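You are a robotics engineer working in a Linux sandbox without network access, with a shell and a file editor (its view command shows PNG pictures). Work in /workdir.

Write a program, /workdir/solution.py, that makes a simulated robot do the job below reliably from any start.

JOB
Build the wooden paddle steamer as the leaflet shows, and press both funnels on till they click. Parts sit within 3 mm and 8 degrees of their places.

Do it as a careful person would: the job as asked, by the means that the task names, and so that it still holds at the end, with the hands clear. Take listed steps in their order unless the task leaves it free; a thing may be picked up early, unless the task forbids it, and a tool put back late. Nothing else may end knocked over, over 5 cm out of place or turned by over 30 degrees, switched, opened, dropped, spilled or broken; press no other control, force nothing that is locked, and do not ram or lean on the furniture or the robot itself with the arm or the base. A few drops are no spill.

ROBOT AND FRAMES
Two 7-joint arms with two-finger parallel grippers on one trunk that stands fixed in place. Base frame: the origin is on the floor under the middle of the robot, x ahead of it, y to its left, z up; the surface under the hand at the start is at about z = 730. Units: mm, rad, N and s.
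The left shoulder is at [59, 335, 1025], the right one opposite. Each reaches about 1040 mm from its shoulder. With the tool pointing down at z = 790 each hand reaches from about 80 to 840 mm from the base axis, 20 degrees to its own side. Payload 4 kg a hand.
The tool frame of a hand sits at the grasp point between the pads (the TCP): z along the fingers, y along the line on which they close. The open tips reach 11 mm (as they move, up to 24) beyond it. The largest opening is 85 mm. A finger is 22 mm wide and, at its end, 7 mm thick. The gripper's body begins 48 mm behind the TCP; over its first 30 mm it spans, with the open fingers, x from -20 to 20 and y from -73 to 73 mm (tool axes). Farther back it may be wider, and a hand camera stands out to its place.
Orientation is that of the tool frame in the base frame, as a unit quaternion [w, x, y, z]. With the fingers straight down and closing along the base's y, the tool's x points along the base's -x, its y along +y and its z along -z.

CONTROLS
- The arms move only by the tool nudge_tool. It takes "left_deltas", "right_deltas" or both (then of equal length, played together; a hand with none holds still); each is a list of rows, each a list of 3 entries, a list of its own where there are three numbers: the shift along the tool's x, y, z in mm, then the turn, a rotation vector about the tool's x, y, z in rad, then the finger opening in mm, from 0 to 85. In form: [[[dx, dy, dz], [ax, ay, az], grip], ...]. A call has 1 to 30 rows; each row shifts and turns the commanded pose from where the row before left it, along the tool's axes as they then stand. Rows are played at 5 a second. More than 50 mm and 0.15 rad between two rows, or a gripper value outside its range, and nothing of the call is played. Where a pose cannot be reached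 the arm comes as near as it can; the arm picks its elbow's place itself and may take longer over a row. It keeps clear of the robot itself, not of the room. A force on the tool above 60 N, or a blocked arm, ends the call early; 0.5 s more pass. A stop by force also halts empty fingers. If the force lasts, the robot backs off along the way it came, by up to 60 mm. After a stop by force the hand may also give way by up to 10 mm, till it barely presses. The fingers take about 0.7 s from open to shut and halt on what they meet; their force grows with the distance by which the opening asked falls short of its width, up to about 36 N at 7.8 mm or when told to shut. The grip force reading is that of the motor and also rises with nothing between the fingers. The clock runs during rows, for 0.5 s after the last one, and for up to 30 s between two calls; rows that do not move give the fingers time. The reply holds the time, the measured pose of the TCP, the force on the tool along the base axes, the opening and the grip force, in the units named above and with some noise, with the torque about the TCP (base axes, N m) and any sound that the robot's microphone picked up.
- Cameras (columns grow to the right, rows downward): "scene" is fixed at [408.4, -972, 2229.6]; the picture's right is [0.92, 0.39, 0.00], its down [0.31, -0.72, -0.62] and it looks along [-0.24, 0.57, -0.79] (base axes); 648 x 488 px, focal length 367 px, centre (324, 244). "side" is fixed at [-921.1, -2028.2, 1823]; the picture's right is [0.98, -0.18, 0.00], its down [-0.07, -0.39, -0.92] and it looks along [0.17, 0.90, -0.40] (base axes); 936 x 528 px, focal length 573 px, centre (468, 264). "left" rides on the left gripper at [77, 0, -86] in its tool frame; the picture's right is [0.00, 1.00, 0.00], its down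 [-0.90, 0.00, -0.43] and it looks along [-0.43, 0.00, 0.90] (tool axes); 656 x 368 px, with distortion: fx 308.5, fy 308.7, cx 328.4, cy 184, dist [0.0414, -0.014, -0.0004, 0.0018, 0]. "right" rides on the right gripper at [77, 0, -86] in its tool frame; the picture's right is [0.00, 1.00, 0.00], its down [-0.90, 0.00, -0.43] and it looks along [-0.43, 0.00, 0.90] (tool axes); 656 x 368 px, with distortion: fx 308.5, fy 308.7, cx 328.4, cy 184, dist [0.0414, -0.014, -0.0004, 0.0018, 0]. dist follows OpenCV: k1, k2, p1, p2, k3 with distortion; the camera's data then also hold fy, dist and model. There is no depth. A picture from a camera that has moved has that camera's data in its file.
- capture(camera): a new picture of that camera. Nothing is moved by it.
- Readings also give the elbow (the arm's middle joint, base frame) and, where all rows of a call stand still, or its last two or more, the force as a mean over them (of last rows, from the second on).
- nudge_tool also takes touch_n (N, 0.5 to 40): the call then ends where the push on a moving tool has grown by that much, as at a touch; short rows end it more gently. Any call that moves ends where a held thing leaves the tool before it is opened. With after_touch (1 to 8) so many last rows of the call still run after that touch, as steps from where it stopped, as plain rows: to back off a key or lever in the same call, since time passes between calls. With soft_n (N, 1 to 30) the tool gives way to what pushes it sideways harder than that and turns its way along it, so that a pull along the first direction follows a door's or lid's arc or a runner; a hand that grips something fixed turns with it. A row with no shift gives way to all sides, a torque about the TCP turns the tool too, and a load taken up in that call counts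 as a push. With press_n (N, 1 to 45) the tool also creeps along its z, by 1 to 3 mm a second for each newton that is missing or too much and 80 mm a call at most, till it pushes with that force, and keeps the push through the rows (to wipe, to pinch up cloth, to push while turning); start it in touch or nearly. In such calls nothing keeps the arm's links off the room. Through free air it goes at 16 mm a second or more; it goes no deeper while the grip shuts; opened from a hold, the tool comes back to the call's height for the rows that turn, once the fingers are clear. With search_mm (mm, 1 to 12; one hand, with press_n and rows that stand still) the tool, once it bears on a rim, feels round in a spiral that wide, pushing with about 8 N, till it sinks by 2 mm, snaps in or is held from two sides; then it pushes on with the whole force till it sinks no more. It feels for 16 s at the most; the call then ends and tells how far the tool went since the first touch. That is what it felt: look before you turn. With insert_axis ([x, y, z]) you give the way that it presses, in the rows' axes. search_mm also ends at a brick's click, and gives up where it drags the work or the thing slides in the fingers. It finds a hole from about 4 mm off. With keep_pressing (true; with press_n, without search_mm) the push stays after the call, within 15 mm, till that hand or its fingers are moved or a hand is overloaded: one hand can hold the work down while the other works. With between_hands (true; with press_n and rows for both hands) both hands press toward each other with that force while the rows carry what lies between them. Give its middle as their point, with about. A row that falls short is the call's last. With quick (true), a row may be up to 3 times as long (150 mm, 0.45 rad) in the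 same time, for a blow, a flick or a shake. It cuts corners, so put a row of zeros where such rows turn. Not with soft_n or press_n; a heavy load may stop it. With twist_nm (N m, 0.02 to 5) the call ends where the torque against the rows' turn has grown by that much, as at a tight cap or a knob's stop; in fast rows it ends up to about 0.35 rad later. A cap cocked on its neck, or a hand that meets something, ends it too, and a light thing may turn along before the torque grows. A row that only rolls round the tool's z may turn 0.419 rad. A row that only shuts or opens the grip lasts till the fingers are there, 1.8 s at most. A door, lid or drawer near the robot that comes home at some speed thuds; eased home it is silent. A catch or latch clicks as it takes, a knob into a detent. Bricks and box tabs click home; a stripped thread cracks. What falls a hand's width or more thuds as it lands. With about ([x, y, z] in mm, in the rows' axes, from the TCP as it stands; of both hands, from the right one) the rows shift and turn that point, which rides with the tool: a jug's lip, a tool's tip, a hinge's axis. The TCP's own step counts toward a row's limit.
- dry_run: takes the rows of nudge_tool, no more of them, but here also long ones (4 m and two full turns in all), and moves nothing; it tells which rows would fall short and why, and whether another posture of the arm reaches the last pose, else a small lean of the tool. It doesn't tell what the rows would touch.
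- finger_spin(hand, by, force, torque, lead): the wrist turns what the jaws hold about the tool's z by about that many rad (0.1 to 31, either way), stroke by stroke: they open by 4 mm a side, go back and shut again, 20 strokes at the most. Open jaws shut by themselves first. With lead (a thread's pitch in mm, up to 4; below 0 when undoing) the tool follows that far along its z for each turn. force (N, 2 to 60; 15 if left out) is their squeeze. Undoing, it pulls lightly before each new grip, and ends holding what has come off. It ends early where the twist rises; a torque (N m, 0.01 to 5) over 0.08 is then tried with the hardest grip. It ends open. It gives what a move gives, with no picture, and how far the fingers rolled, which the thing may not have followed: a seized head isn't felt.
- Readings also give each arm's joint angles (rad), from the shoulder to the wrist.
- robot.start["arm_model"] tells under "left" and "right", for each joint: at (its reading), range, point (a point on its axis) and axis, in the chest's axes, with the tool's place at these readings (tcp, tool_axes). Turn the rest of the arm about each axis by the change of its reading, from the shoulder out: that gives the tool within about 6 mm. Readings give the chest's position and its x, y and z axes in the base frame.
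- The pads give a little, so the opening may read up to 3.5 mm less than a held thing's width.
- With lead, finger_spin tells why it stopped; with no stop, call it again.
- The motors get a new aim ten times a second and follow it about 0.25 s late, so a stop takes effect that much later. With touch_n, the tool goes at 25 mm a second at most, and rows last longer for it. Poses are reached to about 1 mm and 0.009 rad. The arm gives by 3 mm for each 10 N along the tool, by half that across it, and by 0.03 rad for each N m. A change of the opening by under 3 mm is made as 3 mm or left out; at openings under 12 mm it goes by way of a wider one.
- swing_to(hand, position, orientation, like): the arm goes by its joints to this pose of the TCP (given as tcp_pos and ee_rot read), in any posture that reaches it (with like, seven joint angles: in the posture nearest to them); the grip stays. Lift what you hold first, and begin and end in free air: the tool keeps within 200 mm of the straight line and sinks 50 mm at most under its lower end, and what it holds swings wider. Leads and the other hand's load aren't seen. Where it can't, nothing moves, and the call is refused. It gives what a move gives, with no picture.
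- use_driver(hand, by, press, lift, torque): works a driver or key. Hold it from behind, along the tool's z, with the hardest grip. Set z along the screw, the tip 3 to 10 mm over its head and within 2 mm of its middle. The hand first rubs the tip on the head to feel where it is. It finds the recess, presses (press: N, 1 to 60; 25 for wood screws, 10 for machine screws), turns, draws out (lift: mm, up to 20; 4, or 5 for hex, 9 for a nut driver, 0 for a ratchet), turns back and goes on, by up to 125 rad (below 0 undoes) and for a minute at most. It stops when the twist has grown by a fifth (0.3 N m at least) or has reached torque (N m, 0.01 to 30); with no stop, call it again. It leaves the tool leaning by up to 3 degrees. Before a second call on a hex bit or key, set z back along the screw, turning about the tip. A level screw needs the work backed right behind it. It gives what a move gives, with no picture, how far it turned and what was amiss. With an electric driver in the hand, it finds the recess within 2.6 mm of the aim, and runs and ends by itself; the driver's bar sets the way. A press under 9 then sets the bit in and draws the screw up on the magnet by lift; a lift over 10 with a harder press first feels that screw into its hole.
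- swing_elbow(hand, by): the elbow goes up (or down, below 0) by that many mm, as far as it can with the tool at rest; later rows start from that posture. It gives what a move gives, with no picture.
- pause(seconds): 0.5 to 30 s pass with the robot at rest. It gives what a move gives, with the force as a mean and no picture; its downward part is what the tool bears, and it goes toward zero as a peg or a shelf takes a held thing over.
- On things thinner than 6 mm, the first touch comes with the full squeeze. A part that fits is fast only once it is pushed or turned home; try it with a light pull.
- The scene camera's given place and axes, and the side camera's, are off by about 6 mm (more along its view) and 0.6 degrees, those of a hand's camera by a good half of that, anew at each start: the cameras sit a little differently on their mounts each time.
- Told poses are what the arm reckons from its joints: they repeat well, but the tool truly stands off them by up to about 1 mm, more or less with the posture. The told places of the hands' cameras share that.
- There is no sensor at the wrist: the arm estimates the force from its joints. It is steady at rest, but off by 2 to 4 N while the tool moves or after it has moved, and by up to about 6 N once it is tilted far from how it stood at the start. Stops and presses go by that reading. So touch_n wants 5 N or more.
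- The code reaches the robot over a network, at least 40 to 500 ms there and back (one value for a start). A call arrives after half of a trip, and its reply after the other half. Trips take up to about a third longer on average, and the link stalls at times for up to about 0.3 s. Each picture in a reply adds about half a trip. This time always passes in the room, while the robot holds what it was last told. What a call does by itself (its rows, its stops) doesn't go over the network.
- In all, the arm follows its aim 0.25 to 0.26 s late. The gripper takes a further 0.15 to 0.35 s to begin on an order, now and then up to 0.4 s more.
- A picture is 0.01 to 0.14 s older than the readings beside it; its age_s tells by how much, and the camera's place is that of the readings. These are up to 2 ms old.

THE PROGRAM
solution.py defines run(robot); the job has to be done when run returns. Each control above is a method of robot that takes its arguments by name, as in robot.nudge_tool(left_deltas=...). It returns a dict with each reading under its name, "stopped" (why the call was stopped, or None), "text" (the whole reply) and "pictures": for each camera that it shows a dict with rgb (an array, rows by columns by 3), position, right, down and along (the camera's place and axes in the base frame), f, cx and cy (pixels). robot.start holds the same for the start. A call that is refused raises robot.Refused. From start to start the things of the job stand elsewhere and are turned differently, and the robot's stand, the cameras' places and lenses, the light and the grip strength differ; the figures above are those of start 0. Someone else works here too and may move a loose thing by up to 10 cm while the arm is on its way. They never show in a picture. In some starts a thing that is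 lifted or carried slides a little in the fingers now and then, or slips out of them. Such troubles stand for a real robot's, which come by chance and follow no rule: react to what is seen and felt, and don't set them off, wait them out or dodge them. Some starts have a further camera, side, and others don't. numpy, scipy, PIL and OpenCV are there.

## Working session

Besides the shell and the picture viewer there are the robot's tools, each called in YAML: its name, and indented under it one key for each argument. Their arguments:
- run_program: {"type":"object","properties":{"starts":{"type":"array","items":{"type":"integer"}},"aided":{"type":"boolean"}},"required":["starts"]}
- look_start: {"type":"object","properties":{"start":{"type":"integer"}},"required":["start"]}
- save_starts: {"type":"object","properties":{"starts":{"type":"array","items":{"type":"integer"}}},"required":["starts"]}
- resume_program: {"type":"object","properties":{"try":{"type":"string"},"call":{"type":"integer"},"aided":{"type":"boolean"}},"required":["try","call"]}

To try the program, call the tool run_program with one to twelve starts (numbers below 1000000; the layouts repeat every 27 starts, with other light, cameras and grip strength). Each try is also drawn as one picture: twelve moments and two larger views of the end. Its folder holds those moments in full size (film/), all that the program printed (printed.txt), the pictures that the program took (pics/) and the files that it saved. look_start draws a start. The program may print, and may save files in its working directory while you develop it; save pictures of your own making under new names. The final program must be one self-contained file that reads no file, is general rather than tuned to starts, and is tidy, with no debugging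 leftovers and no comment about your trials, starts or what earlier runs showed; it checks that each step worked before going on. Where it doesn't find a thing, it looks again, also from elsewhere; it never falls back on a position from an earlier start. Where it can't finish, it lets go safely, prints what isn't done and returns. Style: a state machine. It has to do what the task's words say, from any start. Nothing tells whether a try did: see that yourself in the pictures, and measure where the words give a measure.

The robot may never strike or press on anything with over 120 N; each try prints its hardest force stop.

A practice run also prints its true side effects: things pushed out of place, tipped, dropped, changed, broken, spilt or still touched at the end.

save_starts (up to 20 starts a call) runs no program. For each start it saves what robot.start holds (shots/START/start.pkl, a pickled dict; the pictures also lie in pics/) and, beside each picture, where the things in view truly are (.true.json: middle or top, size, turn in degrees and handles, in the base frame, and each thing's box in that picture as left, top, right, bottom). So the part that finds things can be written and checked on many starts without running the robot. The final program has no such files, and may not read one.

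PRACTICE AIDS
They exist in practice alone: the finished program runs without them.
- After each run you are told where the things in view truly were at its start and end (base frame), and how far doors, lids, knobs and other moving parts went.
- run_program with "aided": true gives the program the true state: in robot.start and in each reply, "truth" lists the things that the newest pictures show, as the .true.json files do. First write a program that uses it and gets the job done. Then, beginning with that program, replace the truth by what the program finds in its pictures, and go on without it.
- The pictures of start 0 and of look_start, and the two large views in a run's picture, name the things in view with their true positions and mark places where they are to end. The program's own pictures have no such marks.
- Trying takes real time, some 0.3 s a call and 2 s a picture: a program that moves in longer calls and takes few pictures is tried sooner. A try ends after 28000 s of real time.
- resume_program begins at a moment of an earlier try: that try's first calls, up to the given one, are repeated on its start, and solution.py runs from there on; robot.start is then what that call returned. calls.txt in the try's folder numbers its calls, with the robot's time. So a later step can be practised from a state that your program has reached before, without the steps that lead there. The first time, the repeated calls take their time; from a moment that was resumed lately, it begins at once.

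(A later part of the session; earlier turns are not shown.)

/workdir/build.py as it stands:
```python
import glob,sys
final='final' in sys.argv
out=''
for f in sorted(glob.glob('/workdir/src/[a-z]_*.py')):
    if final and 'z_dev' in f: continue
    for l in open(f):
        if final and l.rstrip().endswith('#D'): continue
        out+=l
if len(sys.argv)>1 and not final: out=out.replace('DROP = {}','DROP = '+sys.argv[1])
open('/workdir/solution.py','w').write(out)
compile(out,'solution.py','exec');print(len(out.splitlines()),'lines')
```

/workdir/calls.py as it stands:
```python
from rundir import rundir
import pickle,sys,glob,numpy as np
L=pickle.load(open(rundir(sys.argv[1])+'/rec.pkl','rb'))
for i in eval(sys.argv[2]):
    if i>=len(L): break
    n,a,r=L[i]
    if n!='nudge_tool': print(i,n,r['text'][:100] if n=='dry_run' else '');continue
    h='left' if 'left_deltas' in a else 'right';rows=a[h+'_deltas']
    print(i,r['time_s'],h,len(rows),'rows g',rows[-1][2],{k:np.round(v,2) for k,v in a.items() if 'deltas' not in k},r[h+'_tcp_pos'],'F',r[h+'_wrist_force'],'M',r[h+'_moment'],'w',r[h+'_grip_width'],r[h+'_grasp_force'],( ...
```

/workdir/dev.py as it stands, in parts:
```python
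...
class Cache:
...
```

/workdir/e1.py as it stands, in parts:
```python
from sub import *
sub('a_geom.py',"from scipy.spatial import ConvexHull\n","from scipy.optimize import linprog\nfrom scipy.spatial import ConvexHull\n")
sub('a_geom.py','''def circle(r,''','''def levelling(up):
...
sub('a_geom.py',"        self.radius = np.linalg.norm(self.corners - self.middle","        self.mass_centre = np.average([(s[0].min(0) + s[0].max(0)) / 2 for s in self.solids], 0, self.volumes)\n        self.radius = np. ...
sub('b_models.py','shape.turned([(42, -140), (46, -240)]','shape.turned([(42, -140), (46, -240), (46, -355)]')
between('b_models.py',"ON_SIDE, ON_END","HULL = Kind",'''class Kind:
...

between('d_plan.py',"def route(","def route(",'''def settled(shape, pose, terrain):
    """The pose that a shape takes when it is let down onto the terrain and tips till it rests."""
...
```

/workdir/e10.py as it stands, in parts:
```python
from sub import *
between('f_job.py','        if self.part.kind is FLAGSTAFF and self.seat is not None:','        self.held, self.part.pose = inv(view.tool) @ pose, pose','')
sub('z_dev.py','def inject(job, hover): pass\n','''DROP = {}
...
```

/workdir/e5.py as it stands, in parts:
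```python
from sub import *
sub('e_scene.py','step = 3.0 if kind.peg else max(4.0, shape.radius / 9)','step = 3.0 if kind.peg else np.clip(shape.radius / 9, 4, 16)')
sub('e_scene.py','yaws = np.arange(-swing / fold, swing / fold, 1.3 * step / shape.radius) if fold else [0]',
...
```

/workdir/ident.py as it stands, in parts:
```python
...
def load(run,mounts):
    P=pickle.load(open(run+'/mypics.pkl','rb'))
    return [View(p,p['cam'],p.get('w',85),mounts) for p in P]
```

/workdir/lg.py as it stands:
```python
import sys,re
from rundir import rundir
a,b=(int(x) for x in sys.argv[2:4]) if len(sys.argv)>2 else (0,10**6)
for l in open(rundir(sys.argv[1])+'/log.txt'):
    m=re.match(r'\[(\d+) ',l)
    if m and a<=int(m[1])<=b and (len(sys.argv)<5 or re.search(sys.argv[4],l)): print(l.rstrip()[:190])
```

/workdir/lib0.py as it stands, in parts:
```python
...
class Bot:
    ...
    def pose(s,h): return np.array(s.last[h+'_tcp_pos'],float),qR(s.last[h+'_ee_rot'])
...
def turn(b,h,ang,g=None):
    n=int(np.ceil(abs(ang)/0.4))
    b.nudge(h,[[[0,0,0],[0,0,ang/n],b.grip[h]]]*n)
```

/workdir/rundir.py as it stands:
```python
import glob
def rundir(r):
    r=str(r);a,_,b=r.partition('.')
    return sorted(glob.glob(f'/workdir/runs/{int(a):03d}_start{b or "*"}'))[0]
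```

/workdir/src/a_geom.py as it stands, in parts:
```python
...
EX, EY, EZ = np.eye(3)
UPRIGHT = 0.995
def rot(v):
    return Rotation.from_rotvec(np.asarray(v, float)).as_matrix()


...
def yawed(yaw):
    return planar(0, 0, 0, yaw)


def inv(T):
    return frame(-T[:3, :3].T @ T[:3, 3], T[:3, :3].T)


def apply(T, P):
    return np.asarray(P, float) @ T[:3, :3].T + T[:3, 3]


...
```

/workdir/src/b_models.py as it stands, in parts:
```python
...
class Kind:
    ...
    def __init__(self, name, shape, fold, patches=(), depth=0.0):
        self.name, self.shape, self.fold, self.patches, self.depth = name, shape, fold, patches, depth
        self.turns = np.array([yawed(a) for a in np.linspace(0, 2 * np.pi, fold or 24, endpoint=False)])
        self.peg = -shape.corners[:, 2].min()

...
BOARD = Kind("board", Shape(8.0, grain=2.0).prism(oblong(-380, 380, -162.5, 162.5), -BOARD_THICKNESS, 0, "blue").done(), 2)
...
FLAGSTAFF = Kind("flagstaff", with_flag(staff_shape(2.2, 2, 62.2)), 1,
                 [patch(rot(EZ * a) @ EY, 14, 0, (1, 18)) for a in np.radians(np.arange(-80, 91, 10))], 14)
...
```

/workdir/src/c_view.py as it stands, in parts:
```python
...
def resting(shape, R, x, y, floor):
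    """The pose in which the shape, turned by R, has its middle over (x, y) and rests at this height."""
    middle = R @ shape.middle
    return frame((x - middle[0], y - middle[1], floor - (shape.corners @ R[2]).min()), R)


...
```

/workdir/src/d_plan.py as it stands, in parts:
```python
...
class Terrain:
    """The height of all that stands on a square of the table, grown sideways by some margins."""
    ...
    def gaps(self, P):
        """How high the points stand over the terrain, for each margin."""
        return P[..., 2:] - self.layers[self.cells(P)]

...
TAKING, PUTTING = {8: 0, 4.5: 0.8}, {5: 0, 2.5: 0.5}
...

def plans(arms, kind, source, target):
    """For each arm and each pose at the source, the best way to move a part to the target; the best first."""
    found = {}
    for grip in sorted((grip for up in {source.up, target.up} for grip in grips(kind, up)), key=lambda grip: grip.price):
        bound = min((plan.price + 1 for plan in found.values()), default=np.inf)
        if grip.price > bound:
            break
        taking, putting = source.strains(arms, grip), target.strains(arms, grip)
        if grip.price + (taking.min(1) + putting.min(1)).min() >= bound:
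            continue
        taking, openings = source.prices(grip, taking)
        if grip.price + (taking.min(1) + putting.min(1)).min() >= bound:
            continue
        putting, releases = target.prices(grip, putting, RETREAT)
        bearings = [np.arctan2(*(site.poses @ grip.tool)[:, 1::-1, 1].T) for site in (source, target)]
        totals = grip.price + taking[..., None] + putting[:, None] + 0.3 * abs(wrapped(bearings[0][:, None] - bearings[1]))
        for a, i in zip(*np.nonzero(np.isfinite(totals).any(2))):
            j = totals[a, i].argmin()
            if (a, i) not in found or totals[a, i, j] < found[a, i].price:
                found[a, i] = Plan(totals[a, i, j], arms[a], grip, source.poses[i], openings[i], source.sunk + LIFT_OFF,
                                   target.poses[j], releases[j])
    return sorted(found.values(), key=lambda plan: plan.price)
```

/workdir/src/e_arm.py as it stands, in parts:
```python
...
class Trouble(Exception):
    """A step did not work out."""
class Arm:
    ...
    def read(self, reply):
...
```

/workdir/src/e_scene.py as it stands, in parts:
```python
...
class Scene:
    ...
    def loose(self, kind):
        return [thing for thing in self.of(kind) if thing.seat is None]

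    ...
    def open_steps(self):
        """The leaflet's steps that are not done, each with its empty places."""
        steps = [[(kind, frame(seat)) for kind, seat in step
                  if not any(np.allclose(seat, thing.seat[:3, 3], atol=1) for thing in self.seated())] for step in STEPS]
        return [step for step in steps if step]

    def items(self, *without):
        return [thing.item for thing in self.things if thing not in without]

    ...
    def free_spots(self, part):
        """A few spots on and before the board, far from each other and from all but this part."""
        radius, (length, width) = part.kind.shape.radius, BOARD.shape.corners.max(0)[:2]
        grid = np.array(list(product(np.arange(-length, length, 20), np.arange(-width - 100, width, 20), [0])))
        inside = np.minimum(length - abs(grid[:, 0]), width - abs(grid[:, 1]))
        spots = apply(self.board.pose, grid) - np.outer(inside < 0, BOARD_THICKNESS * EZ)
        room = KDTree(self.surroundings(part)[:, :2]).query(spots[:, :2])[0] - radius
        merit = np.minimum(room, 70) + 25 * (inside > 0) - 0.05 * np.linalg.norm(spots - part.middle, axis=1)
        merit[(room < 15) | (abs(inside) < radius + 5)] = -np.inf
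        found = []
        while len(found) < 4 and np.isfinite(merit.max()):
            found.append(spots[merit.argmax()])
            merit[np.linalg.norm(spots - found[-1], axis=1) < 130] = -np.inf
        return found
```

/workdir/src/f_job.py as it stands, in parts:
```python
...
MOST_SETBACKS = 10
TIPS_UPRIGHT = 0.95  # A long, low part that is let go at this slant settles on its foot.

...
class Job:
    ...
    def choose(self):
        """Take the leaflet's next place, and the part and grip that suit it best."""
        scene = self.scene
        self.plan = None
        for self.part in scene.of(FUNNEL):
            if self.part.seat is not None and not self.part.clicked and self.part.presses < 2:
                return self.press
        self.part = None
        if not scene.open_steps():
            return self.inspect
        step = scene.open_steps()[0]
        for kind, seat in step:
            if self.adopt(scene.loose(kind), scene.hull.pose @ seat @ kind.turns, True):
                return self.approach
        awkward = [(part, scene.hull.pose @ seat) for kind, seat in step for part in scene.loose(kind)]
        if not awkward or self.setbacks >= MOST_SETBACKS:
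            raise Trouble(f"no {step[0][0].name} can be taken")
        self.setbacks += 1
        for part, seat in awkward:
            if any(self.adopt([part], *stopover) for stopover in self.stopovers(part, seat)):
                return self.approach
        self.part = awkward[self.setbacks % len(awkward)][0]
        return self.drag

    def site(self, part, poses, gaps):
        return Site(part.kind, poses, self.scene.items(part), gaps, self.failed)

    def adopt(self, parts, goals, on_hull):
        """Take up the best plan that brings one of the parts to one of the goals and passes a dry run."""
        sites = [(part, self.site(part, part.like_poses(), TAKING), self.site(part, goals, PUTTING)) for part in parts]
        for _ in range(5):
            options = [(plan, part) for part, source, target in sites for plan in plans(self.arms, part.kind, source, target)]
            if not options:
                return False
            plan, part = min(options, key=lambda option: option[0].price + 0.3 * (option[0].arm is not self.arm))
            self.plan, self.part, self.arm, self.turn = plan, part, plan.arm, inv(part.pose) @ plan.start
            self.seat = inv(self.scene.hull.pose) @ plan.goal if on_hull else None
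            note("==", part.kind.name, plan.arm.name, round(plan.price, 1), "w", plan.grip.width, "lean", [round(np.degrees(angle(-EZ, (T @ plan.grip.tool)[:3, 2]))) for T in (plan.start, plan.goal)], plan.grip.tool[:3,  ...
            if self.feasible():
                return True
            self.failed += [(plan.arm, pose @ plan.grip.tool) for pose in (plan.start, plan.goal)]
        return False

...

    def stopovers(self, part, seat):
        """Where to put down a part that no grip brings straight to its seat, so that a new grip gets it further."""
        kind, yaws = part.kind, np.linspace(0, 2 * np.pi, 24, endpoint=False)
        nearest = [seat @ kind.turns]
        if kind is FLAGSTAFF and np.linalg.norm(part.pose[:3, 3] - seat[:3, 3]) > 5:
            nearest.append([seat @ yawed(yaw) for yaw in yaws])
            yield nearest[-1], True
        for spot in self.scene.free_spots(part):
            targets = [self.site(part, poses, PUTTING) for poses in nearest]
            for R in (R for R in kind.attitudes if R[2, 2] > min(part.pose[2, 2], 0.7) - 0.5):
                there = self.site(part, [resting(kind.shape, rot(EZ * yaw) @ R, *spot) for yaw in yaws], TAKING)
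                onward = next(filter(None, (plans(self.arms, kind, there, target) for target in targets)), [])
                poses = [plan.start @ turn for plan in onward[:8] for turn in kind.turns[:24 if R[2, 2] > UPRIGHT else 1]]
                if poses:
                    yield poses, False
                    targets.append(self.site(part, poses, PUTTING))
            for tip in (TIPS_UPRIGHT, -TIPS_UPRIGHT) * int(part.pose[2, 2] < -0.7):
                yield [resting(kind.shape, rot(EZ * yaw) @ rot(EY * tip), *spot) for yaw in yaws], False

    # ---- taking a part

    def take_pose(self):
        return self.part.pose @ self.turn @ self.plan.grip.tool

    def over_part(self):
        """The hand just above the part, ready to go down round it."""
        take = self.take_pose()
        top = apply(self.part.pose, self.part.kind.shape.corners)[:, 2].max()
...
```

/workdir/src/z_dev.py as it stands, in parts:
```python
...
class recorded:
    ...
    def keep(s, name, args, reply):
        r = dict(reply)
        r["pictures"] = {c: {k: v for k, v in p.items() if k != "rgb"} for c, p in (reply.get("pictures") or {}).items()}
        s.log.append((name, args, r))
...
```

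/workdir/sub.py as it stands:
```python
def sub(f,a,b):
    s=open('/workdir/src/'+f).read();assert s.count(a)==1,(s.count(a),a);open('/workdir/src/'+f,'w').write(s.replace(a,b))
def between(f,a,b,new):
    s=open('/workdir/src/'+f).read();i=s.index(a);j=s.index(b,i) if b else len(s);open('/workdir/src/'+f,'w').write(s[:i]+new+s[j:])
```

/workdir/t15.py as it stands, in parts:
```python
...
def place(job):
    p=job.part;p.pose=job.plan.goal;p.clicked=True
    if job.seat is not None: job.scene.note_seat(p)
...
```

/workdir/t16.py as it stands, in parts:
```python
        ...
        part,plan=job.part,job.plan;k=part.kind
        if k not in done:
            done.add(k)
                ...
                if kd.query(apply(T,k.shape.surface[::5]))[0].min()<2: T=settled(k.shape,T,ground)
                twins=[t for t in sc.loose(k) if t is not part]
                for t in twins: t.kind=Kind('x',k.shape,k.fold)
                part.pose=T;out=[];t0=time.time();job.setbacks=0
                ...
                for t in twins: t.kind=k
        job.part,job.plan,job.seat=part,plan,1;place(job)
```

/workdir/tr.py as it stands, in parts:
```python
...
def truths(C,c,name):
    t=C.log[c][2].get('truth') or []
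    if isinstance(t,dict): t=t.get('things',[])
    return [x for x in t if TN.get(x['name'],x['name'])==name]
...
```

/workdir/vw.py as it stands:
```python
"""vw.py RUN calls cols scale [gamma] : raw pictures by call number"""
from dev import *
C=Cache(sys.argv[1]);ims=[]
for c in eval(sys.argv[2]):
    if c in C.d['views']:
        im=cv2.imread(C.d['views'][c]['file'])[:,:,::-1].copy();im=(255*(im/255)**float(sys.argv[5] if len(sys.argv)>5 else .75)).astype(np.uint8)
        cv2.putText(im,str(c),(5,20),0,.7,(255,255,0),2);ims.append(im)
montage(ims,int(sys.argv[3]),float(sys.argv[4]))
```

```bash
cd /workdir && python - <<'E'
from sub import *
sub('e_scene.py','radius, (length, width) = part.kind.shape.radius, BOARD','radius, (length, width) = min(part.kind.shape.radius, 40), BOARD')
s=open('src/e_scene.py').read()
s+='''
    def free_poses(self, part, spot, attitude):
        """The poses in which a part would rest on a spot in this attitude, clear of all else."""
        shape, ground = part.kind.shape, Terrain(self.items(part), spot, 150, 2.0, (8,))
        poses = [resting(shape, turn[:3, :3] @ attitude, *spot) for turn in even_turns(24)]
        return [pose for pose in poses if ground.gaps(apply(pose, shape.surface)).min() > -3]
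'''
open('src/e_scene.py','w').write(s)
sub('b_models.py','np.array([yawed(a) for a in np.linspace(0, 2 * np.pi, fold or 24, endpoint=False)])','even_turns(fold or 24)')
sub('a_geom.py','''def inv(T):''','''def even_turns(count):
    return np.array([yawed(2 * np.pi * i / count) for i in range(count)])


def inv(T):''')
between('f_job.py','        step = scene.open_steps()[0]\n','    def site(self','''        step = scene.open_steps()[0]
        tasks = [(part, scene.hull.pose @ seat) for kind, seat in step for part in scene.loose(kind)]
        for limit in (FAIR_PRICE, np.inf):
            if any(self.adopt(scene.loose(kind), scene.hull.pose @ seat @ kind.turns, True, limit) for kind, seat in step):
                return self.approach
            for part, seat in tasks * (self.setbacks < MOST_SETBACKS):
                if any(self.adopt([part], *stopover, limit) for stopover in self.stopovers(part, seat, limit - 1)):
                    self.setbacks += 1
                    return self.approach
        if not tasks or self.setbacks >= MOST_SETBACKS:
            raise Trouble(f"no {step[0][0].name} can be taken")
        self.setbacks += 1
        self.part = tasks[self.setbacks % len(tasks)][0]
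        return self.drag

''')
sub('f_job.py','def adopt(self, parts, goals, on_hull):','def adopt(self, parts, goals, on_hull, limit):')
sub('f_job.py','''for part, source, target in sites for plan in plans(self.arms, part.kind, source, target)]''','''for part, *ends in sites for plan in plans(self.arms, part.kind, *ends, limit)]''')
between('f_job.py','    def stopovers(self','    # ---- taking a part','''    def stopovers(self, part, seat, limit):
        """Where to put down a part that no grip brings straight to its seat, so that a new grip gets it further."""
        scene, kind, uprightness = self.scene, part.kind, part.pose[2, 2]
        nearest = [seat @ kind.turns]
        if kind is FLAGSTAFF and np.linalg.norm(part.pose[:3, 3] - seat[:3, 3]) > 5:
            nearest.append(seat @ even_turns(24))
            yield nearest[-1], True
        for spot in scene.free_spots(part):
            targets = [self.site(part, poses, PUTTING) for poses in nearest]
            attitudes = [R for R in kind.attitudes if R[2, 2] > min(uprightness, 0.7) - 0.5]
            for poses in filter(None, (scene.free_poses(part, spot, R) for R in attitudes)):
                there, turns = self.site(part, poses, TAKING), kind.turns if poses[0][2, 2] > UPRIGHT else kind.turns[:1]
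                onward = next(filter(None, (plans(self.arms, kind, there, target, limit) for target in targets)), [])
                if onward:
                    poses = [plan.start @ turn for plan in onward[:8] for turn in turns]
                    yield poses, False
                    targets.append(self.site(part, poses, PUTTING))
            if uprightness < -0.7:
                for poses in filter(None, (scene.free_poses(part, spot, rot(side * SLANT * EY)) for side in (1, -1))):
                    yield poses, False

''')
sub('f_job.py','TIPS_UPRIGHT = 0.95  #','FAIR_PRICE = 11.0\nSLANT = 0.95  #')
sub('d_plan.py','''def plans(arms, kind, source, target):
    """For each arm and each pose at the source, the best way to move a part to the target; the best first."""''','''def plans(arms, kind, source, target, limit):
    """For each arm and each pose at the source, the best way to the target at a price under limit; the best first."""''')
sub('d_plan.py','bound = min((plan.price + 1 for plan in found.values()), default=np.inf)','bound = min([limit] + [plan.price + 1 for plan in found.values()])')
sub('d_plan.py','np.nonzero(np.isfinite(totals).any(2))','np.nonzero((totals < limit).any(2))')
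s=open('t16.py').read()
s=s.replace("twins=[t for t in sc.loose(k) if t is not part]","twins=[t for t in sc.loose(k) if t is not part]\n                if len(sys.argv)>3 and k.name not in sys.argv[3]: continue")
s=s.replace("        job.part,job.plan,job.seat=part,plan,1;place(job)","        for t,(T,st) in keep.items(): t.pose,t.seat=T,st\n        job.part,job.plan,job.seat=part,plan,1;place(job)").replace("        if k not in done:","        keep={t:(t.pose,t.seat) for t in sc.things}\n        if k not in done:")
open('t16.py','w').write(s)
E
export OMP_NUM_THREADS=1 OPENBLAS_NUM_THREADS=1; (timeout 560 python t16.py 1 "[0,5]" "sun deck lifeboat flagstaff" > /tmp/a.txt 2>&1 & timeout 560 python t16.py 2 "[19,7]" "lifeboat paddle box" > /tmp/b.txt 2>&1; wait); cat /tmp/a.txt /tmp/b.txt | sed 's/  */ /g'
```

```text
0 sun deck [-0. 0. 1.] gap 30 1s r9[32, 32] r3[16, 16] 
0 lifeboat [-0.2 -0.1 1. ] gap 5 3s l2[18, 6] 
0 lifeboat [-0.1 1. 0. ] gap 20 2s l6[10, 9] l6[24, 64] l2[8, 8] 
0 lifeboat [-0. -0. -1.] gap 16 3s l10[48, 78] tip l2[8, 8] 
0 flagstaff [ 0.6 -0.8 0. ] gap 10 30s l26[58, 56] l10[9, 82] l4[0, 0] 
0 flagstaff [0.3 1. 0. ] gap 15 26s l20[40, 40] l10[9, 82] l2[0, 0] 
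5 sun deck [-0. -0.1 1. ] gap 18 0s l3[22, 24] 
5 lifeboat [-0. -0. 1.] gap 8 1s l4[8, 8] l2[8, 8] 
5 lifeboat [ 0.1 -1. 0. ] gap 21 1s l8[24, 64] l2[8, 8] 
5 lifeboat [-0. -0. -1.] gap 7 17s drag l10[48, 78] tip l2[8, 8] 
5 flagstaff [ 0.3 -1. 0. ] gap 6 26s l6[5, 5] l11[9, 82] l2[0, 0] 
5 flagstaff [-0.2 1. 0. ] gap 16 41s drag l11[10, 82] l3[0, 0] 
19 paddle box [-0. -0. 1.] gap 19 1s r4[8, 8] 
19 paddle box [-0.2 1. -0.1] gap 25 7s r3[22, 24] r7[58, 32] 
19 paddle box [ 0.1 0. -1. ] gap 26 23s r1[0, 0] r4[58, 32] r7[58, 32] 
19 lifeboat [0. 0. 1.] gap 12 0s l7[48, 48] 
19 lifeboat [-0.1 1. 0. ] gap 15 2s r7[32, 32] l6[24, 64] l2[8, 8] 
19 lifeboat [-0. -0. -1.] gap 12 18s drag r10[48, 78] tip l2[8, 8] 
7 paddle box [-0. -0. 1.] gap 23 1s r5[8, 8] 
7 paddle box [ 0. -1. 0.] gap 7 14s r9[40, 40] r7[58, 32] 
7 paddle box [ 0.2 -0.7 -0.6] gap 29 9s r5[27, 17] r7[50, 40] 
7 lifeboat [0.2 0.5 0.9] gap 24 2s l5[20, 45] l2[8, 8] 
7 lifeboat [ 0.1 -1. 0. ] gap 15 7s drag l7[24, 64] l2[8, 8] 
7 lifeboat [-0.2 -0.1 -1. ] gap 17 23s drag l11[48, 78] tip l2[8, 8] 
```

```bash
cd /workdir && python build.py '{"saloon block":.4,"sun deck":.4,"funnel":.2,"wheelhouse":.3,"paddle box":.6,"capstan":.6,"lifeboat":.8,"mast":.6,"flagstaff":.7}'
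```

```text
2077 lines
```

run_program:
  starts: [21,23,1,2]
  aided: true

```text
start 21: the program ran to its end; ended at 867 s after 437 calls; force stops 0; side effects: none; picture: runs/021_start21/film.png
truly, at the start (base frame, mm): steamer hull middle [609.0, 15.0, 796.0], turned -89.0 degrees; saloon block middle [762.0, -100.0, 754.0], turned -86.0 degrees; sun deck middle [756.0, 135.0, 744.0], turned -91.0 degrees; wheelhouse middle [769.0, -247.0, 755.0], turned -77.0 degrees; paddle box middle [563.0, 294.0, 758.0], turned -81.0 degrees; paddle box middle [570.0, -271.0, 758.0], turned -99.0 degrees; lifeboat middle [623.0, 290.0, 748.0], turned -95.0 degrees; capstan middle [630.0, -255.0, 749.0], turned -89.0 degrees; mast middle [692.0, 340.0, 806.0], turned -89.0 degrees; flagstaff middle [685.0, 283.0, 785.0], turned 1.0 degrees; steamer funnel middle [763.0, 283.0, 770.0], turned -89.0 degrees; steamer funnel middle [695.0, -249.0, 770.0], turned -89.0 degrees; mast holder middle [693.0, 312.0, 750.0], turned -89.0 degrees; steamer project board middle [664.0, 16.0, 734.0], turned -89.0 degrees
truly, at the end (base frame, mm): steamer hull middle [610.0, 15.0, 796.0], turned -89.0 degrees; saloon block middle [610.0, 11.0, 806.0], turned -89.0 degrees; sun deck middle [610.0, 12.0, 826.0], turned -89.0 degrees; wheelhouse middle [611.0, -37.0, 847.0], turned -89.0 degrees; paddle box middle [551.0, 14.0, 810.0], turned -89.0 degrees; paddle box middle [668.0, 16.0, 810.0], turned 91.0 degrees; lifeboat middle [607.0, 140.0, 800.0], turned 91.0 degrees; capstan middle [613.0, -145.0, 801.0], turned -97.0 degrees; mast middle [612.0, -105.0, 836.0], turned -89.0 degrees; flagstaff middle [606.0, 203.0, 815.0], turned -89.0 degrees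; steamer funnel middle [608.0, 73.0, 862.0], turned -86.0 degrees; steamer funnel middle [609.0, 31.0, 862.0], turned -88.0 degrees; mast holder middle [693.0, 312.0, 750.0], turned -89.0 degrees
[67 161s] INJECT sun deck 2
carry: the part slipped out of the fingers
[146 304s] INJECT funnel 2
carry: the part slipped out of the fingers
[252 490s] INJECT capstan 3
carry: the part slipped out of the fingers
[340 634s] INJECT flagstaff 7
carry: the part slipped out of the fingers
release: the flagstaff is not seen in its place
The steamer is built.
[437 867s] END cpu 593

start 23: the program ran to its end; ended at 2117 s after 695 calls; force stops 0; side effects: none; picture: runs/021_start23/film.png
truly, at the start (base frame, mm): steamer hull middle [622.0, 67.0, 796.0], turned -84.0 degrees; saloon block middle [784.0, -35.0, 754.0], turned -81.0 degrees; sun deck middle [760.0, 198.0, 744.0], turned -86.0 degrees; wheelhouse middle [804.0, -181.0, 755.0], turned -72.0 degrees; paddle box middle [554.0, 341.0, 758.0], turned -76.0 degrees; paddle box middle [607.0, -221.0, 758.0], turned -94.0 degrees; lifeboat middle [614.0, 342.0, 748.0], turned -90.0 degrees; capstan middle [665.0, -200.0, 749.0], turned -84.0 degrees; mast middle [679.0, 397.0, 806.0], turned -84.0 degrees; flagstaff middle [676.0, 341.0, 785.0], turned 6.0 degrees; steamer funnel middle [754.0, 347.0, 770.0], turned -84.0 degrees; steamer funnel middle [729.0, -189.0, 770.0], turned -84.0 degrees; mast holder middle [682.0, 369.0, 750.0], turned -84.0 degrees
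truly, at the end (base frame, mm): steamer hull middle [623.0, 66.0, 796.0], turned -84.0 degrees; saloon block middle [624.0, 63.0, 806.0], turned -84.0 degrees; sun deck middle [624.0, 63.0, 826.0], turned -84.0 degrees; wheelhouse middle [629.0, 15.0, 847.0], turned 6.0 degrees; paddle box middle [681.0, 72.0, 810.0], turned -84.0 degrees; paddle box middle [566.0, 60.0, 810.0], turned -84.0 degrees; lifeboat middle [610.0, 191.0, 800.0], turned -83.0 degrees; capstan middle [640.0, -93.0, 801.0], turned -85.0 degrees; mast middle [635.0, -53.0, 836.0], turned -82.0 degrees; flagstaff middle [604.0, 254.0, 815.0], turned -83.0 degrees; steamer funnel middle [617.0, 124.0, 862.0], turned -85.0 degrees; steamer funnel middle [622.0, 82.0, 862.0], turned -84.0 degrees; mast holder middle [682.0, 369.0, 750.0], turned -84.0 degrees
[228 424s] INJECT lifeboat 15
carry: the part slipped out of the fingers
[300 549s] INJECT mast 8
carry: the part slipped out of the fingers
choose: no mast can be taken
approach: the mast is not where it was
choose: no mast can be taken
choose: no mast can be taken
choose: no mast can be taken
[635 1972s] INJECT mast 7
carry: the part slipped out of the fingers
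The steamer is built.
[695 2117s] END cpu 2064

start 1: the program ran to its end; ended at 558 s after 223 calls; force stops 0; side effects: none; picture: runs/021_start1/film.png
truly, at the start (base frame, mm): steamer hull middle [608.0, -31.0, 796.0], turned -93.0 degrees; saloon block middle [752.0, -156.0, 754.0], turned -90.0 degrees; sun deck middle [763.0, 78.0, 744.0], turned -95.0 degrees; wheelhouse middle [750.0, -304.0, 755.0], turned -81.0 degrees; paddle box middle [581.0, 250.0, 758.0], turned -85.0 degrees; paddle box middle [549.0, -314.0, 758.0], turned -103.0 degrees; lifeboat middle [641.0, 242.0, 748.0], turned -99.0 degrees; capstan middle [610.0, -302.0, 749.0], turned -93.0 degrees; mast middle [713.0, 287.0, 806.0], turned -93.0 degrees; flagstaff middle [702.0, 231.0, 785.0], turned -3.0 degrees; steamer funnel middle [781.0, 226.0, 770.0], turned -93.0 degrees; steamer funnel middle [675.0, -300.0, 770.0], turned -93.0 degrees; mast holder middle [712.0, 259.0, 750.0], turned -93.0 degrees; steamer project board middle [663.0, -34.0, 734.0], turned -93.0 degrees
truly, at the end (base frame, mm): steamer hull middle [608.0, -31.0, 796.0], turned -93.0 degrees; saloon block middle [723.0, -106.0, 764.0], turned -98.0 degrees; sun deck middle [763.0, 78.0, 744.0], turned -95.0 degrees; wheelhouse middle [750.0, -304.0, 755.0], turned -81.0 degrees; paddle box middle [581.0, 250.0, 758.0], turned -85.0 degrees; paddle box middle [549.0, -314.0, 758.0], turned -103.0 degrees; lifeboat middle [641.0, 242.0, 748.0], turned -99.0 degrees; capstan middle [610.0, -302.0, 749.0], turned -93.0 degrees; mast middle [713.0, 287.0, 806.0], turned -93.0 degrees; flagstaff middle [702.0, 231.0, 785.0], turned -3.0 degrees; steamer funnel middle [781.0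, 226.0, 770.0], turned -93.0 degrees; steamer funnel middle [675.0, -300.0, 770.0], turned -93.0 degrees
carry: the part slipped out of the fingers
[63 134s] INJECT saloon block 7
carry: the part slipped out of the fingers
choose: no saloon block can be taken
Not done: the saloon block is not in its place; the sun deck is not in its place; the funnel is not in its place; the funnel is not in its place; the wheelhouse is not in its place; the paddle box is not in its place; the paddle box is not in its place; the capstan is not in its place; the lifeboat is not in its place; the mast is not in its place; the flagstaff is not in its place
[223 558s] END cpu 255

start 2: the program ran to its end; ended at 983 s after 543 calls; force stops 0; side effects: none; picture: runs/021_start2/film.png
truly, at the start (base frame, mm): steamer hull middle [607.0, 81.0, 796.0], turned -82.0 degrees; saloon block middle [772.0, -15.0, 754.0], turned -79.0 degrees; sun deck middle [739.0, 218.0, 744.0], turned -84.0 degrees; wheelhouse middle [797.0, -160.0, 755.0], turned -70.0 degrees; paddle box middle [529.0, 353.0, 758.0], turned -74.0 degrees; paddle box middle [601.0, -207.0, 758.0], turned -92.0 degrees; lifeboat middle [589.0, 356.0, 748.0], turned -88.0 degrees; capstan middle [659.0, -184.0, 749.0], turned -82.0 degrees; mast middle [651.0, 414.0, 806.0], turned -82.0 degrees; flagstaff middle [651.0, 357.0, 785.0], turned 8.0 degrees; steamer funnel middle [729.0, 366.0, 770.0], turned -82.0 degrees; steamer funnel middle [722.0, -170.0, 770.0], turned -82.0 degrees; mast holder middle [655.0, 386.0, 750.0], turned -82.0 degrees
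truly, at the end (base frame, mm): steamer hull middle [607.0, 81.0, 796.0], turned -82.0 degrees; saloon block middle [608.0, 78.0, 806.0], turned -82.0 degrees; sun deck middle [608.0, 78.0, 826.0], turned -82.0 degrees; wheelhouse middle [615.0, 30.0, 847.0], turned 8.0 degrees; paddle box middle [665.0, 89.0, 810.0], turned -82.0 degrees; paddle box middle [550.0, 73.0, 810.0], turned 98.0 degrees; lifeboat middle [591.0, 205.0, 800.0], turned -82.0 degrees; capstan middle [630.0, -77.0, 801.0], turned -85.0 degrees; mast middle [624.0, -38.0, 837.0], turned -70.0 degrees; flagstaff middle [582.0, 267.0, 815.0], turned -81.0 degrees; steamer funnel middle [600.0, 138.0, 862.0], turned -80.0 degrees; steamer funnel middle [605.0, 97.0, 862.0], turned -81.0 degrees; mast holder middle [655.0, 386.0, 750.0], turned -82.0 degrees
[48 132s] INJECT saloon block 4
carry: the part slipped out of the fingers
carry: the part slipped out of the fingers
[113 242s] INJECT sun deck 3
carry: the part slipped out of the fingers
[223 407s] INJECT wheelhouse 7
carry: the part slipped out of the fingers
carry: the part slipped out of the fingers
[311 549s] INJECT paddle box 7
carry: the part slipped out of the fingers
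[380 663s] INJECT lifeboat 8
carry: the part slipped out of the fingers
[423 729s] INJECT mast 7
carry: the part slipped out of the fingers
[466 820s] INJECT mast 3
carry: the part slipped out of the fingers
The steamer is built.
[543 983s] END cpu 598
```

```bash
cd /workdir; python lg.py 21.1 40 230 "found|==|TROUBLE|INJECT" | cut -c1-130 | head -14; echo; python lg.py 21.23 295 640 "found|==|TROUBLE|INJECT|search|check mast" | cut -c1-120 | awk '!/search/ || NR%3==0' | head -40
```

```text
[42 97s] TROUBLE carry the part slipped out of the fingers (753.7 -158.3 779.1|-122.9 -123.8 -9.3)
[53 109s]    found (756.4 -157.2 738.6|0.1 -0.1 -93.4) up [-0.  0.  1.]
[53 109s] == saloon block right 0.6 w 50 lean [8, 8] [ 1.78  0.   23.89] 66 60
[63 134s] INJECT saloon block 7
[64 137s] TROUBLE carry the part slipped out of the fingers (691.6 -105.6 839.7|-126.5 -119.9 -9.1)
[75 150s]    found (708.3 -104.1 764.2|-65.4 75.0 -75.0) up [-0. -1. -0.]
[75 150s] == drag saloon block [ 15.46 -37.31   0.  ]
[93 199s]    found (708.5 -104.1 763.6|-65.2 74.9 -75.0) up [-0. -1.  0.]
[93 199s] == drag saloon block [ -0.   -40.39   0.  ]
[111 249s]    found (708.4 -104.1 763.8|-65.2 74.9 -75.0) up [-0. -1.  0.]
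[111 249s] == drag saloon block [ 15.46 -37.31   0.  ]
[129 298s]    found (708.4 -104.0 763.4|-65.4 75.0 -74.9) up [-0. -1. -0.]
[129 298s] == drag saloon block [ -0.   -40.39   0.  ]
[147 347s]    found (708.3 -104.2 764.0|-65.3 74.9 -75.0) up [-0. -1.  0.]

[295 539s]    check mast 0.64 1.0 (-0.3 1.1 0.0|0.0 -0.0 -0.5)
[298 545s]    check mast 0.58 1.0 (-0.4 0.3 -0.3|-0.0 -0.0 0.5)
[300 549s] INJECT mast 8
[301 552s] TROUBLE carry the part slipped out of the fingers (656.6 179.1 925.5|162.5 77.4 -0.2)
[312 566s]    check mast holder 0.73 0.91 (0.6 0.9 -0.2|0.0 0.0 0.1)
[312 566s] search mast [0.18 0.16 0.15 0.14 0.13 0.13 0.13]
[321 612s]    check mast holder 0.74 0.76 (0.8 -0.1 0.3|0.0 0.0 0.1)
[330 659s]    check mast holder 0.84 0.95 (-1.5 -0.0 0.5|0.0 -0.0 -0.2)
[342 707s] == flagstaff left 2.2 w 14 lean [0, 0] [ 0.    0.   25.89] 30 24
[365 775s] TROUBLE choose no mast can be taken (605.2 245.1 873.5|160.1 -82.3 -0.4)
[376 794s]    check mast holder 0.84 1.0 (0.5 -0.2 -0.8|0.0 0.0 0.0)
[376 794s] search mast [0.16 0.15 0.15 0.14 0.12 0.12 0.11]
[385 842s]    check mast holder 0.86 1.0 (-0.4 0.0 0.3|0.0 -0.0 -0.0)
[385 842s]    found (727.4 181.8 745.5|18.4 -87.5 18.8) up [ 1.   -0.    0.02]
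[385 842s] == mast left 8.4 w 14 lean [0, 0] [18.87  0.    9.88] 30 24 STOPOVER (509.9 412.2 744.7|99.7 -41.3 101.7)
[390 878s]    check mast 0.01 0.81 (0.0 -0.4 -0.1|-1.3 0.0 -0.0)
[390 878s] TROUBLE approach the mast is not where it was (719.1 178.0 810.5|176.1 36.7 0.2)
[401 894s]    check mast holder 0.72 1.0 (0.6 0.2 -0.2|0.0 0.1 0.1)
[410 940s]    check mast holder 0.73 0.79 (0.2 0.1 0.1|-0.0 0.1 0.2)
[419 986s]    check mast holder 0.86 1.0 (-1.0 -0.1 0.3|0.1 -0.0 -0.2)
[419 986s] search mast [0.2  0.19 0.19 0.16 0.15 0.15 0.15]
[429 1034s]    check mast holder 0.83 1.0 (0.8 -1.5 -0.4|0.0 -0.0 -0.0)
[438 1076s]    check mast holder 0.76 1.0 (-1.7 1.1 0.4|0.0 -0.1 0.1)
[458 1171s] search mast [0.17 0.16 0.16 0.15 0.15 0.15 0.15]
[467 1216s] TROUBLE choose no mast can be taken (665.4 -372.3 975.6|135.9 -115.2 2.7)
[477 1265s]    check mast holder 0.71 1.0 (-0.0 -0.0 -0.2|-0.1 -0.0 0.3)
[488 1313s]    check mast holder 0.83 1.0 (1.0 0.4 0.1|-0.0 -0.0 -0.4)
[488 1313s] search mast [0.21 0.18 0.18 0.17 0.16 0.13 0.12]
[510 1407s]    check mast holder 0.8 1.0 (-1.0 -0.2 0.2|0.0 -0.0 0.1)
[510 1407s] search mast [0.14 0.12 0.11 0.11 0.11 0.11 0.1 ]
[520 1454s]    check mast holder 0.84 0.96 (1.8 -1.2 -0.5|0.0 -0.0 -0.1)
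[531 1502s] search mast [0.17 0.17 0.16 0.15 0.15 0.14 0.14]
[540 1548s] TROUBLE choose no mast can be taken (669.2 -371.1 975.2|147.6 -100.8 3.0)
[550 1595s]    check mast holder 0.68 1.0 (-1.0 1.0 0.7|-0.0 -0.1 0.2)
[561 1643s]    check mast holder 0.86 1.0 (0.2 0.4 -0.5|0.0 -0.1 -0.2)
[561 1643s] search mast [0.21 0.19 0.17 0.17 0.14 0.13 0.13]
[583 1739s]    check mast holder 0.77 1.0 (-0.9 -0.6 0.2|0.0 0.0 -0.1)
[583 1739s] search mast [0.14 0.12 0.12 0.1  0.09 0.09 0.09]
[593 1787s]    check mast holder 0.86 0.72 (1.6 -1.1 -0.2|0.1 -0.0 -0.1)
[605 1836s] search mast [0.2  0.18 0.17 0.13 0.12 0.12 0.09]
```

```bash
cd /workdir && python - <<'E'
from tr import *
C=Cache('21.23');last=None
for c in range(298,640):
    t=truths(C,c,'mast')
    if t and str(t)!=last: print(c,t[0]['centre'],t[0]['yaw'],t[0]['tilt'],t[0]['foot_top_z']);last=str(t)
C=Cache('21.1');last=None
for c in range(64,230):
    if c>=len(C.log): break
    t=truths(C,c,'saloon block')
    if t and str(t)!=last: print(c,t[0]['centre'],t[0]['yaw'],t[0]['tilt']);last=str(t)
E
python vw.py 21.23 "range(302,313)" 3 1
```

```text
298 [679.0, 397.0, 806.0] -84.0 0 [747.0, 866.0]
299 [679.0, 397.0, 807.0] -84.0 0 [747.0, 866.0]
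300 [679.0, 397.0, 837.0] -84.0 0 [778.0, 897.0]
301 [686.0, 185.0, 773.0] 108.0 57 [731.0, 815.0]
634 [686.0, 187.0, 773.0] 107.0 57 [731.0, 815.0]
635 [686.0, 186.0, 791.0] 107.0 57 [750.0, 833.0]
636 [610.0, 323.0, 747.0] -114.0 89 [735.0, 758.0]
637 [616.0, 334.0, 747.0] 62.0 89 [735.0, 758.0]
64 [723.0, -106.0, 764.0] -98.0 90
172 [722.0, -106.0, 764.0] -98.0 90
190 [723.0, -106.0, 764.0] -98.0 90
191 [722.0, -106.0, 764.0] -98.0 90
207 [723.0, -106.0, 764.0] -98.0 90
```

View /workdir/v/a.png

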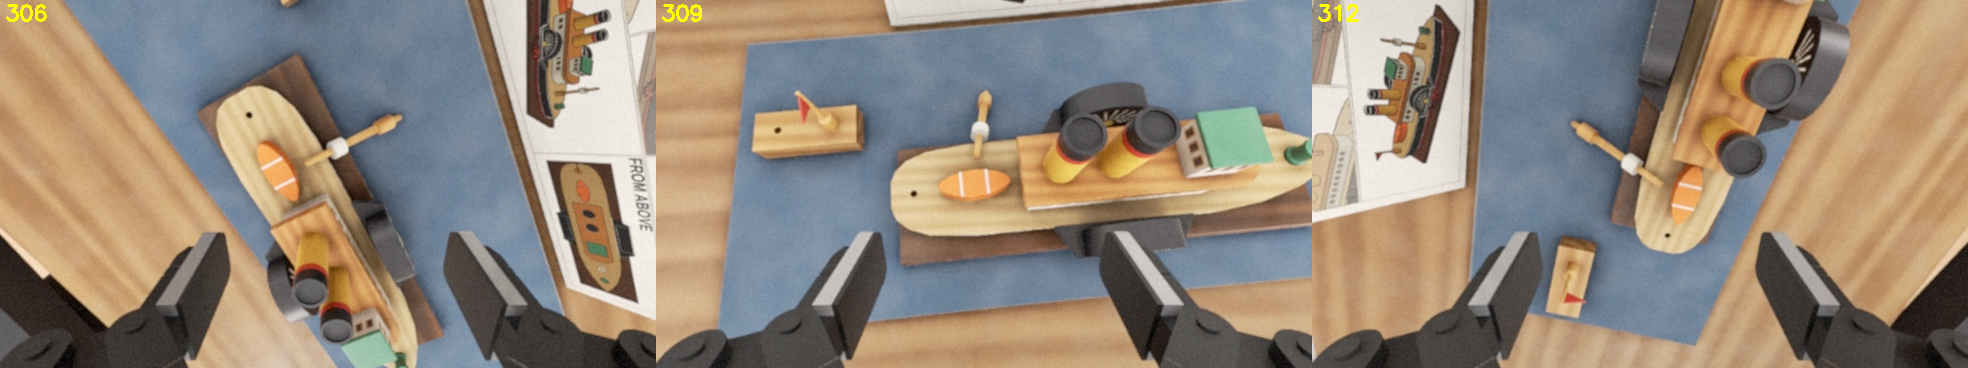

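```bash
cd /workdir && python calls.py 21.1 "list(range(77,84))+list(range(97,101))" | cut -c1-230; python - <<'E'
import pickle
L=pickle.load(open('/workdir/runs/021_start1/rec.pkl','rb'))
for i in range(79,84):
    if 'press_n' in L[i][1]: print([l[:300] for l in L[i][2]['text'].splitlines() if not l.startswith(('left','right','chest','truth','time'))][:4])
E
```

```text
77 176.2 right 1 rows g 85.0 {} [703.3, -123.6, 975.7] F [-1.9, 2.0, 1.4] M [-0.48, -0.3, -0.2] w 84.6 0.0  [] 
78 179.1 right 10 rows g 0.0 {} [723.1, -105.6, 837.6] F [0.2, 0.5, 1.1] M [-0.3, -0.05, -0.08] w 0.0 21.7  [] 
79 capture 
80 180.3 right 1 rows g 0.0 {} [723.7, -105.2, 825.1] F [-0.8, -0.3, 1.0] M [0.08, -0.04, 0.04] w 0.0 21.9  [] 
81 183.0 right 10 rows g 0.0 {'touch_n': np.int64(7)} [722.5, -105.8, 812.8] F [-3.2, -1.1, 2.6] M [0.12, -0.58, -0.09] w 0.0 21.8 stopped in row 10 (right hand): the force on the tool changed by as mu [] 
82 186.4 right 14 rows g 0.0 {'press_n': np.int64(7), 'insert_axis': array([-0., -0.,  1.])} [738.5, -140.8, 812.8] F [-2.7, 6.5, 5.8] M [-0.44, -0.38, -0.02] w 0.0 18.8  [] 
83 187.8 right 3 rows g 0.0 {} [738.4, -144.0, 858.4] F [-1.6, -0.1, 0.2] M [-0.19, -0.41, 0.14] w 0.0 22.0  [] 
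97 capture 
98 230.7 right 1 rows g 0.0 {} [722.9, -105.5, 824.4] F [-1.2, -1.5, -0.6] M [0.04, -0.33, -0.18] w 0.0 21.3  [] 
99 233.3 right 9 rows g 0.0 {'touch_n': np.int64(7)} [722.8, -105.1, 812.7] F [-1.0, -1.8, 0.8] M [0.2, -0.34, 0.0] w 0.0 20.2 stopped in row 9 (right hand): the force on the tool changed by as muc [] 
100 236.7 right 14 rows g 0.0 {'press_n': np.int64(7), 'insert_axis': array([ 0.01, -0.  ,  1.  ])} [723.7, -143.7, 812.8] F [0.1, 3.3, 6.6] M [-0.23, -0.07, -0.04] w 0.0 20.8  [] 
[]
```

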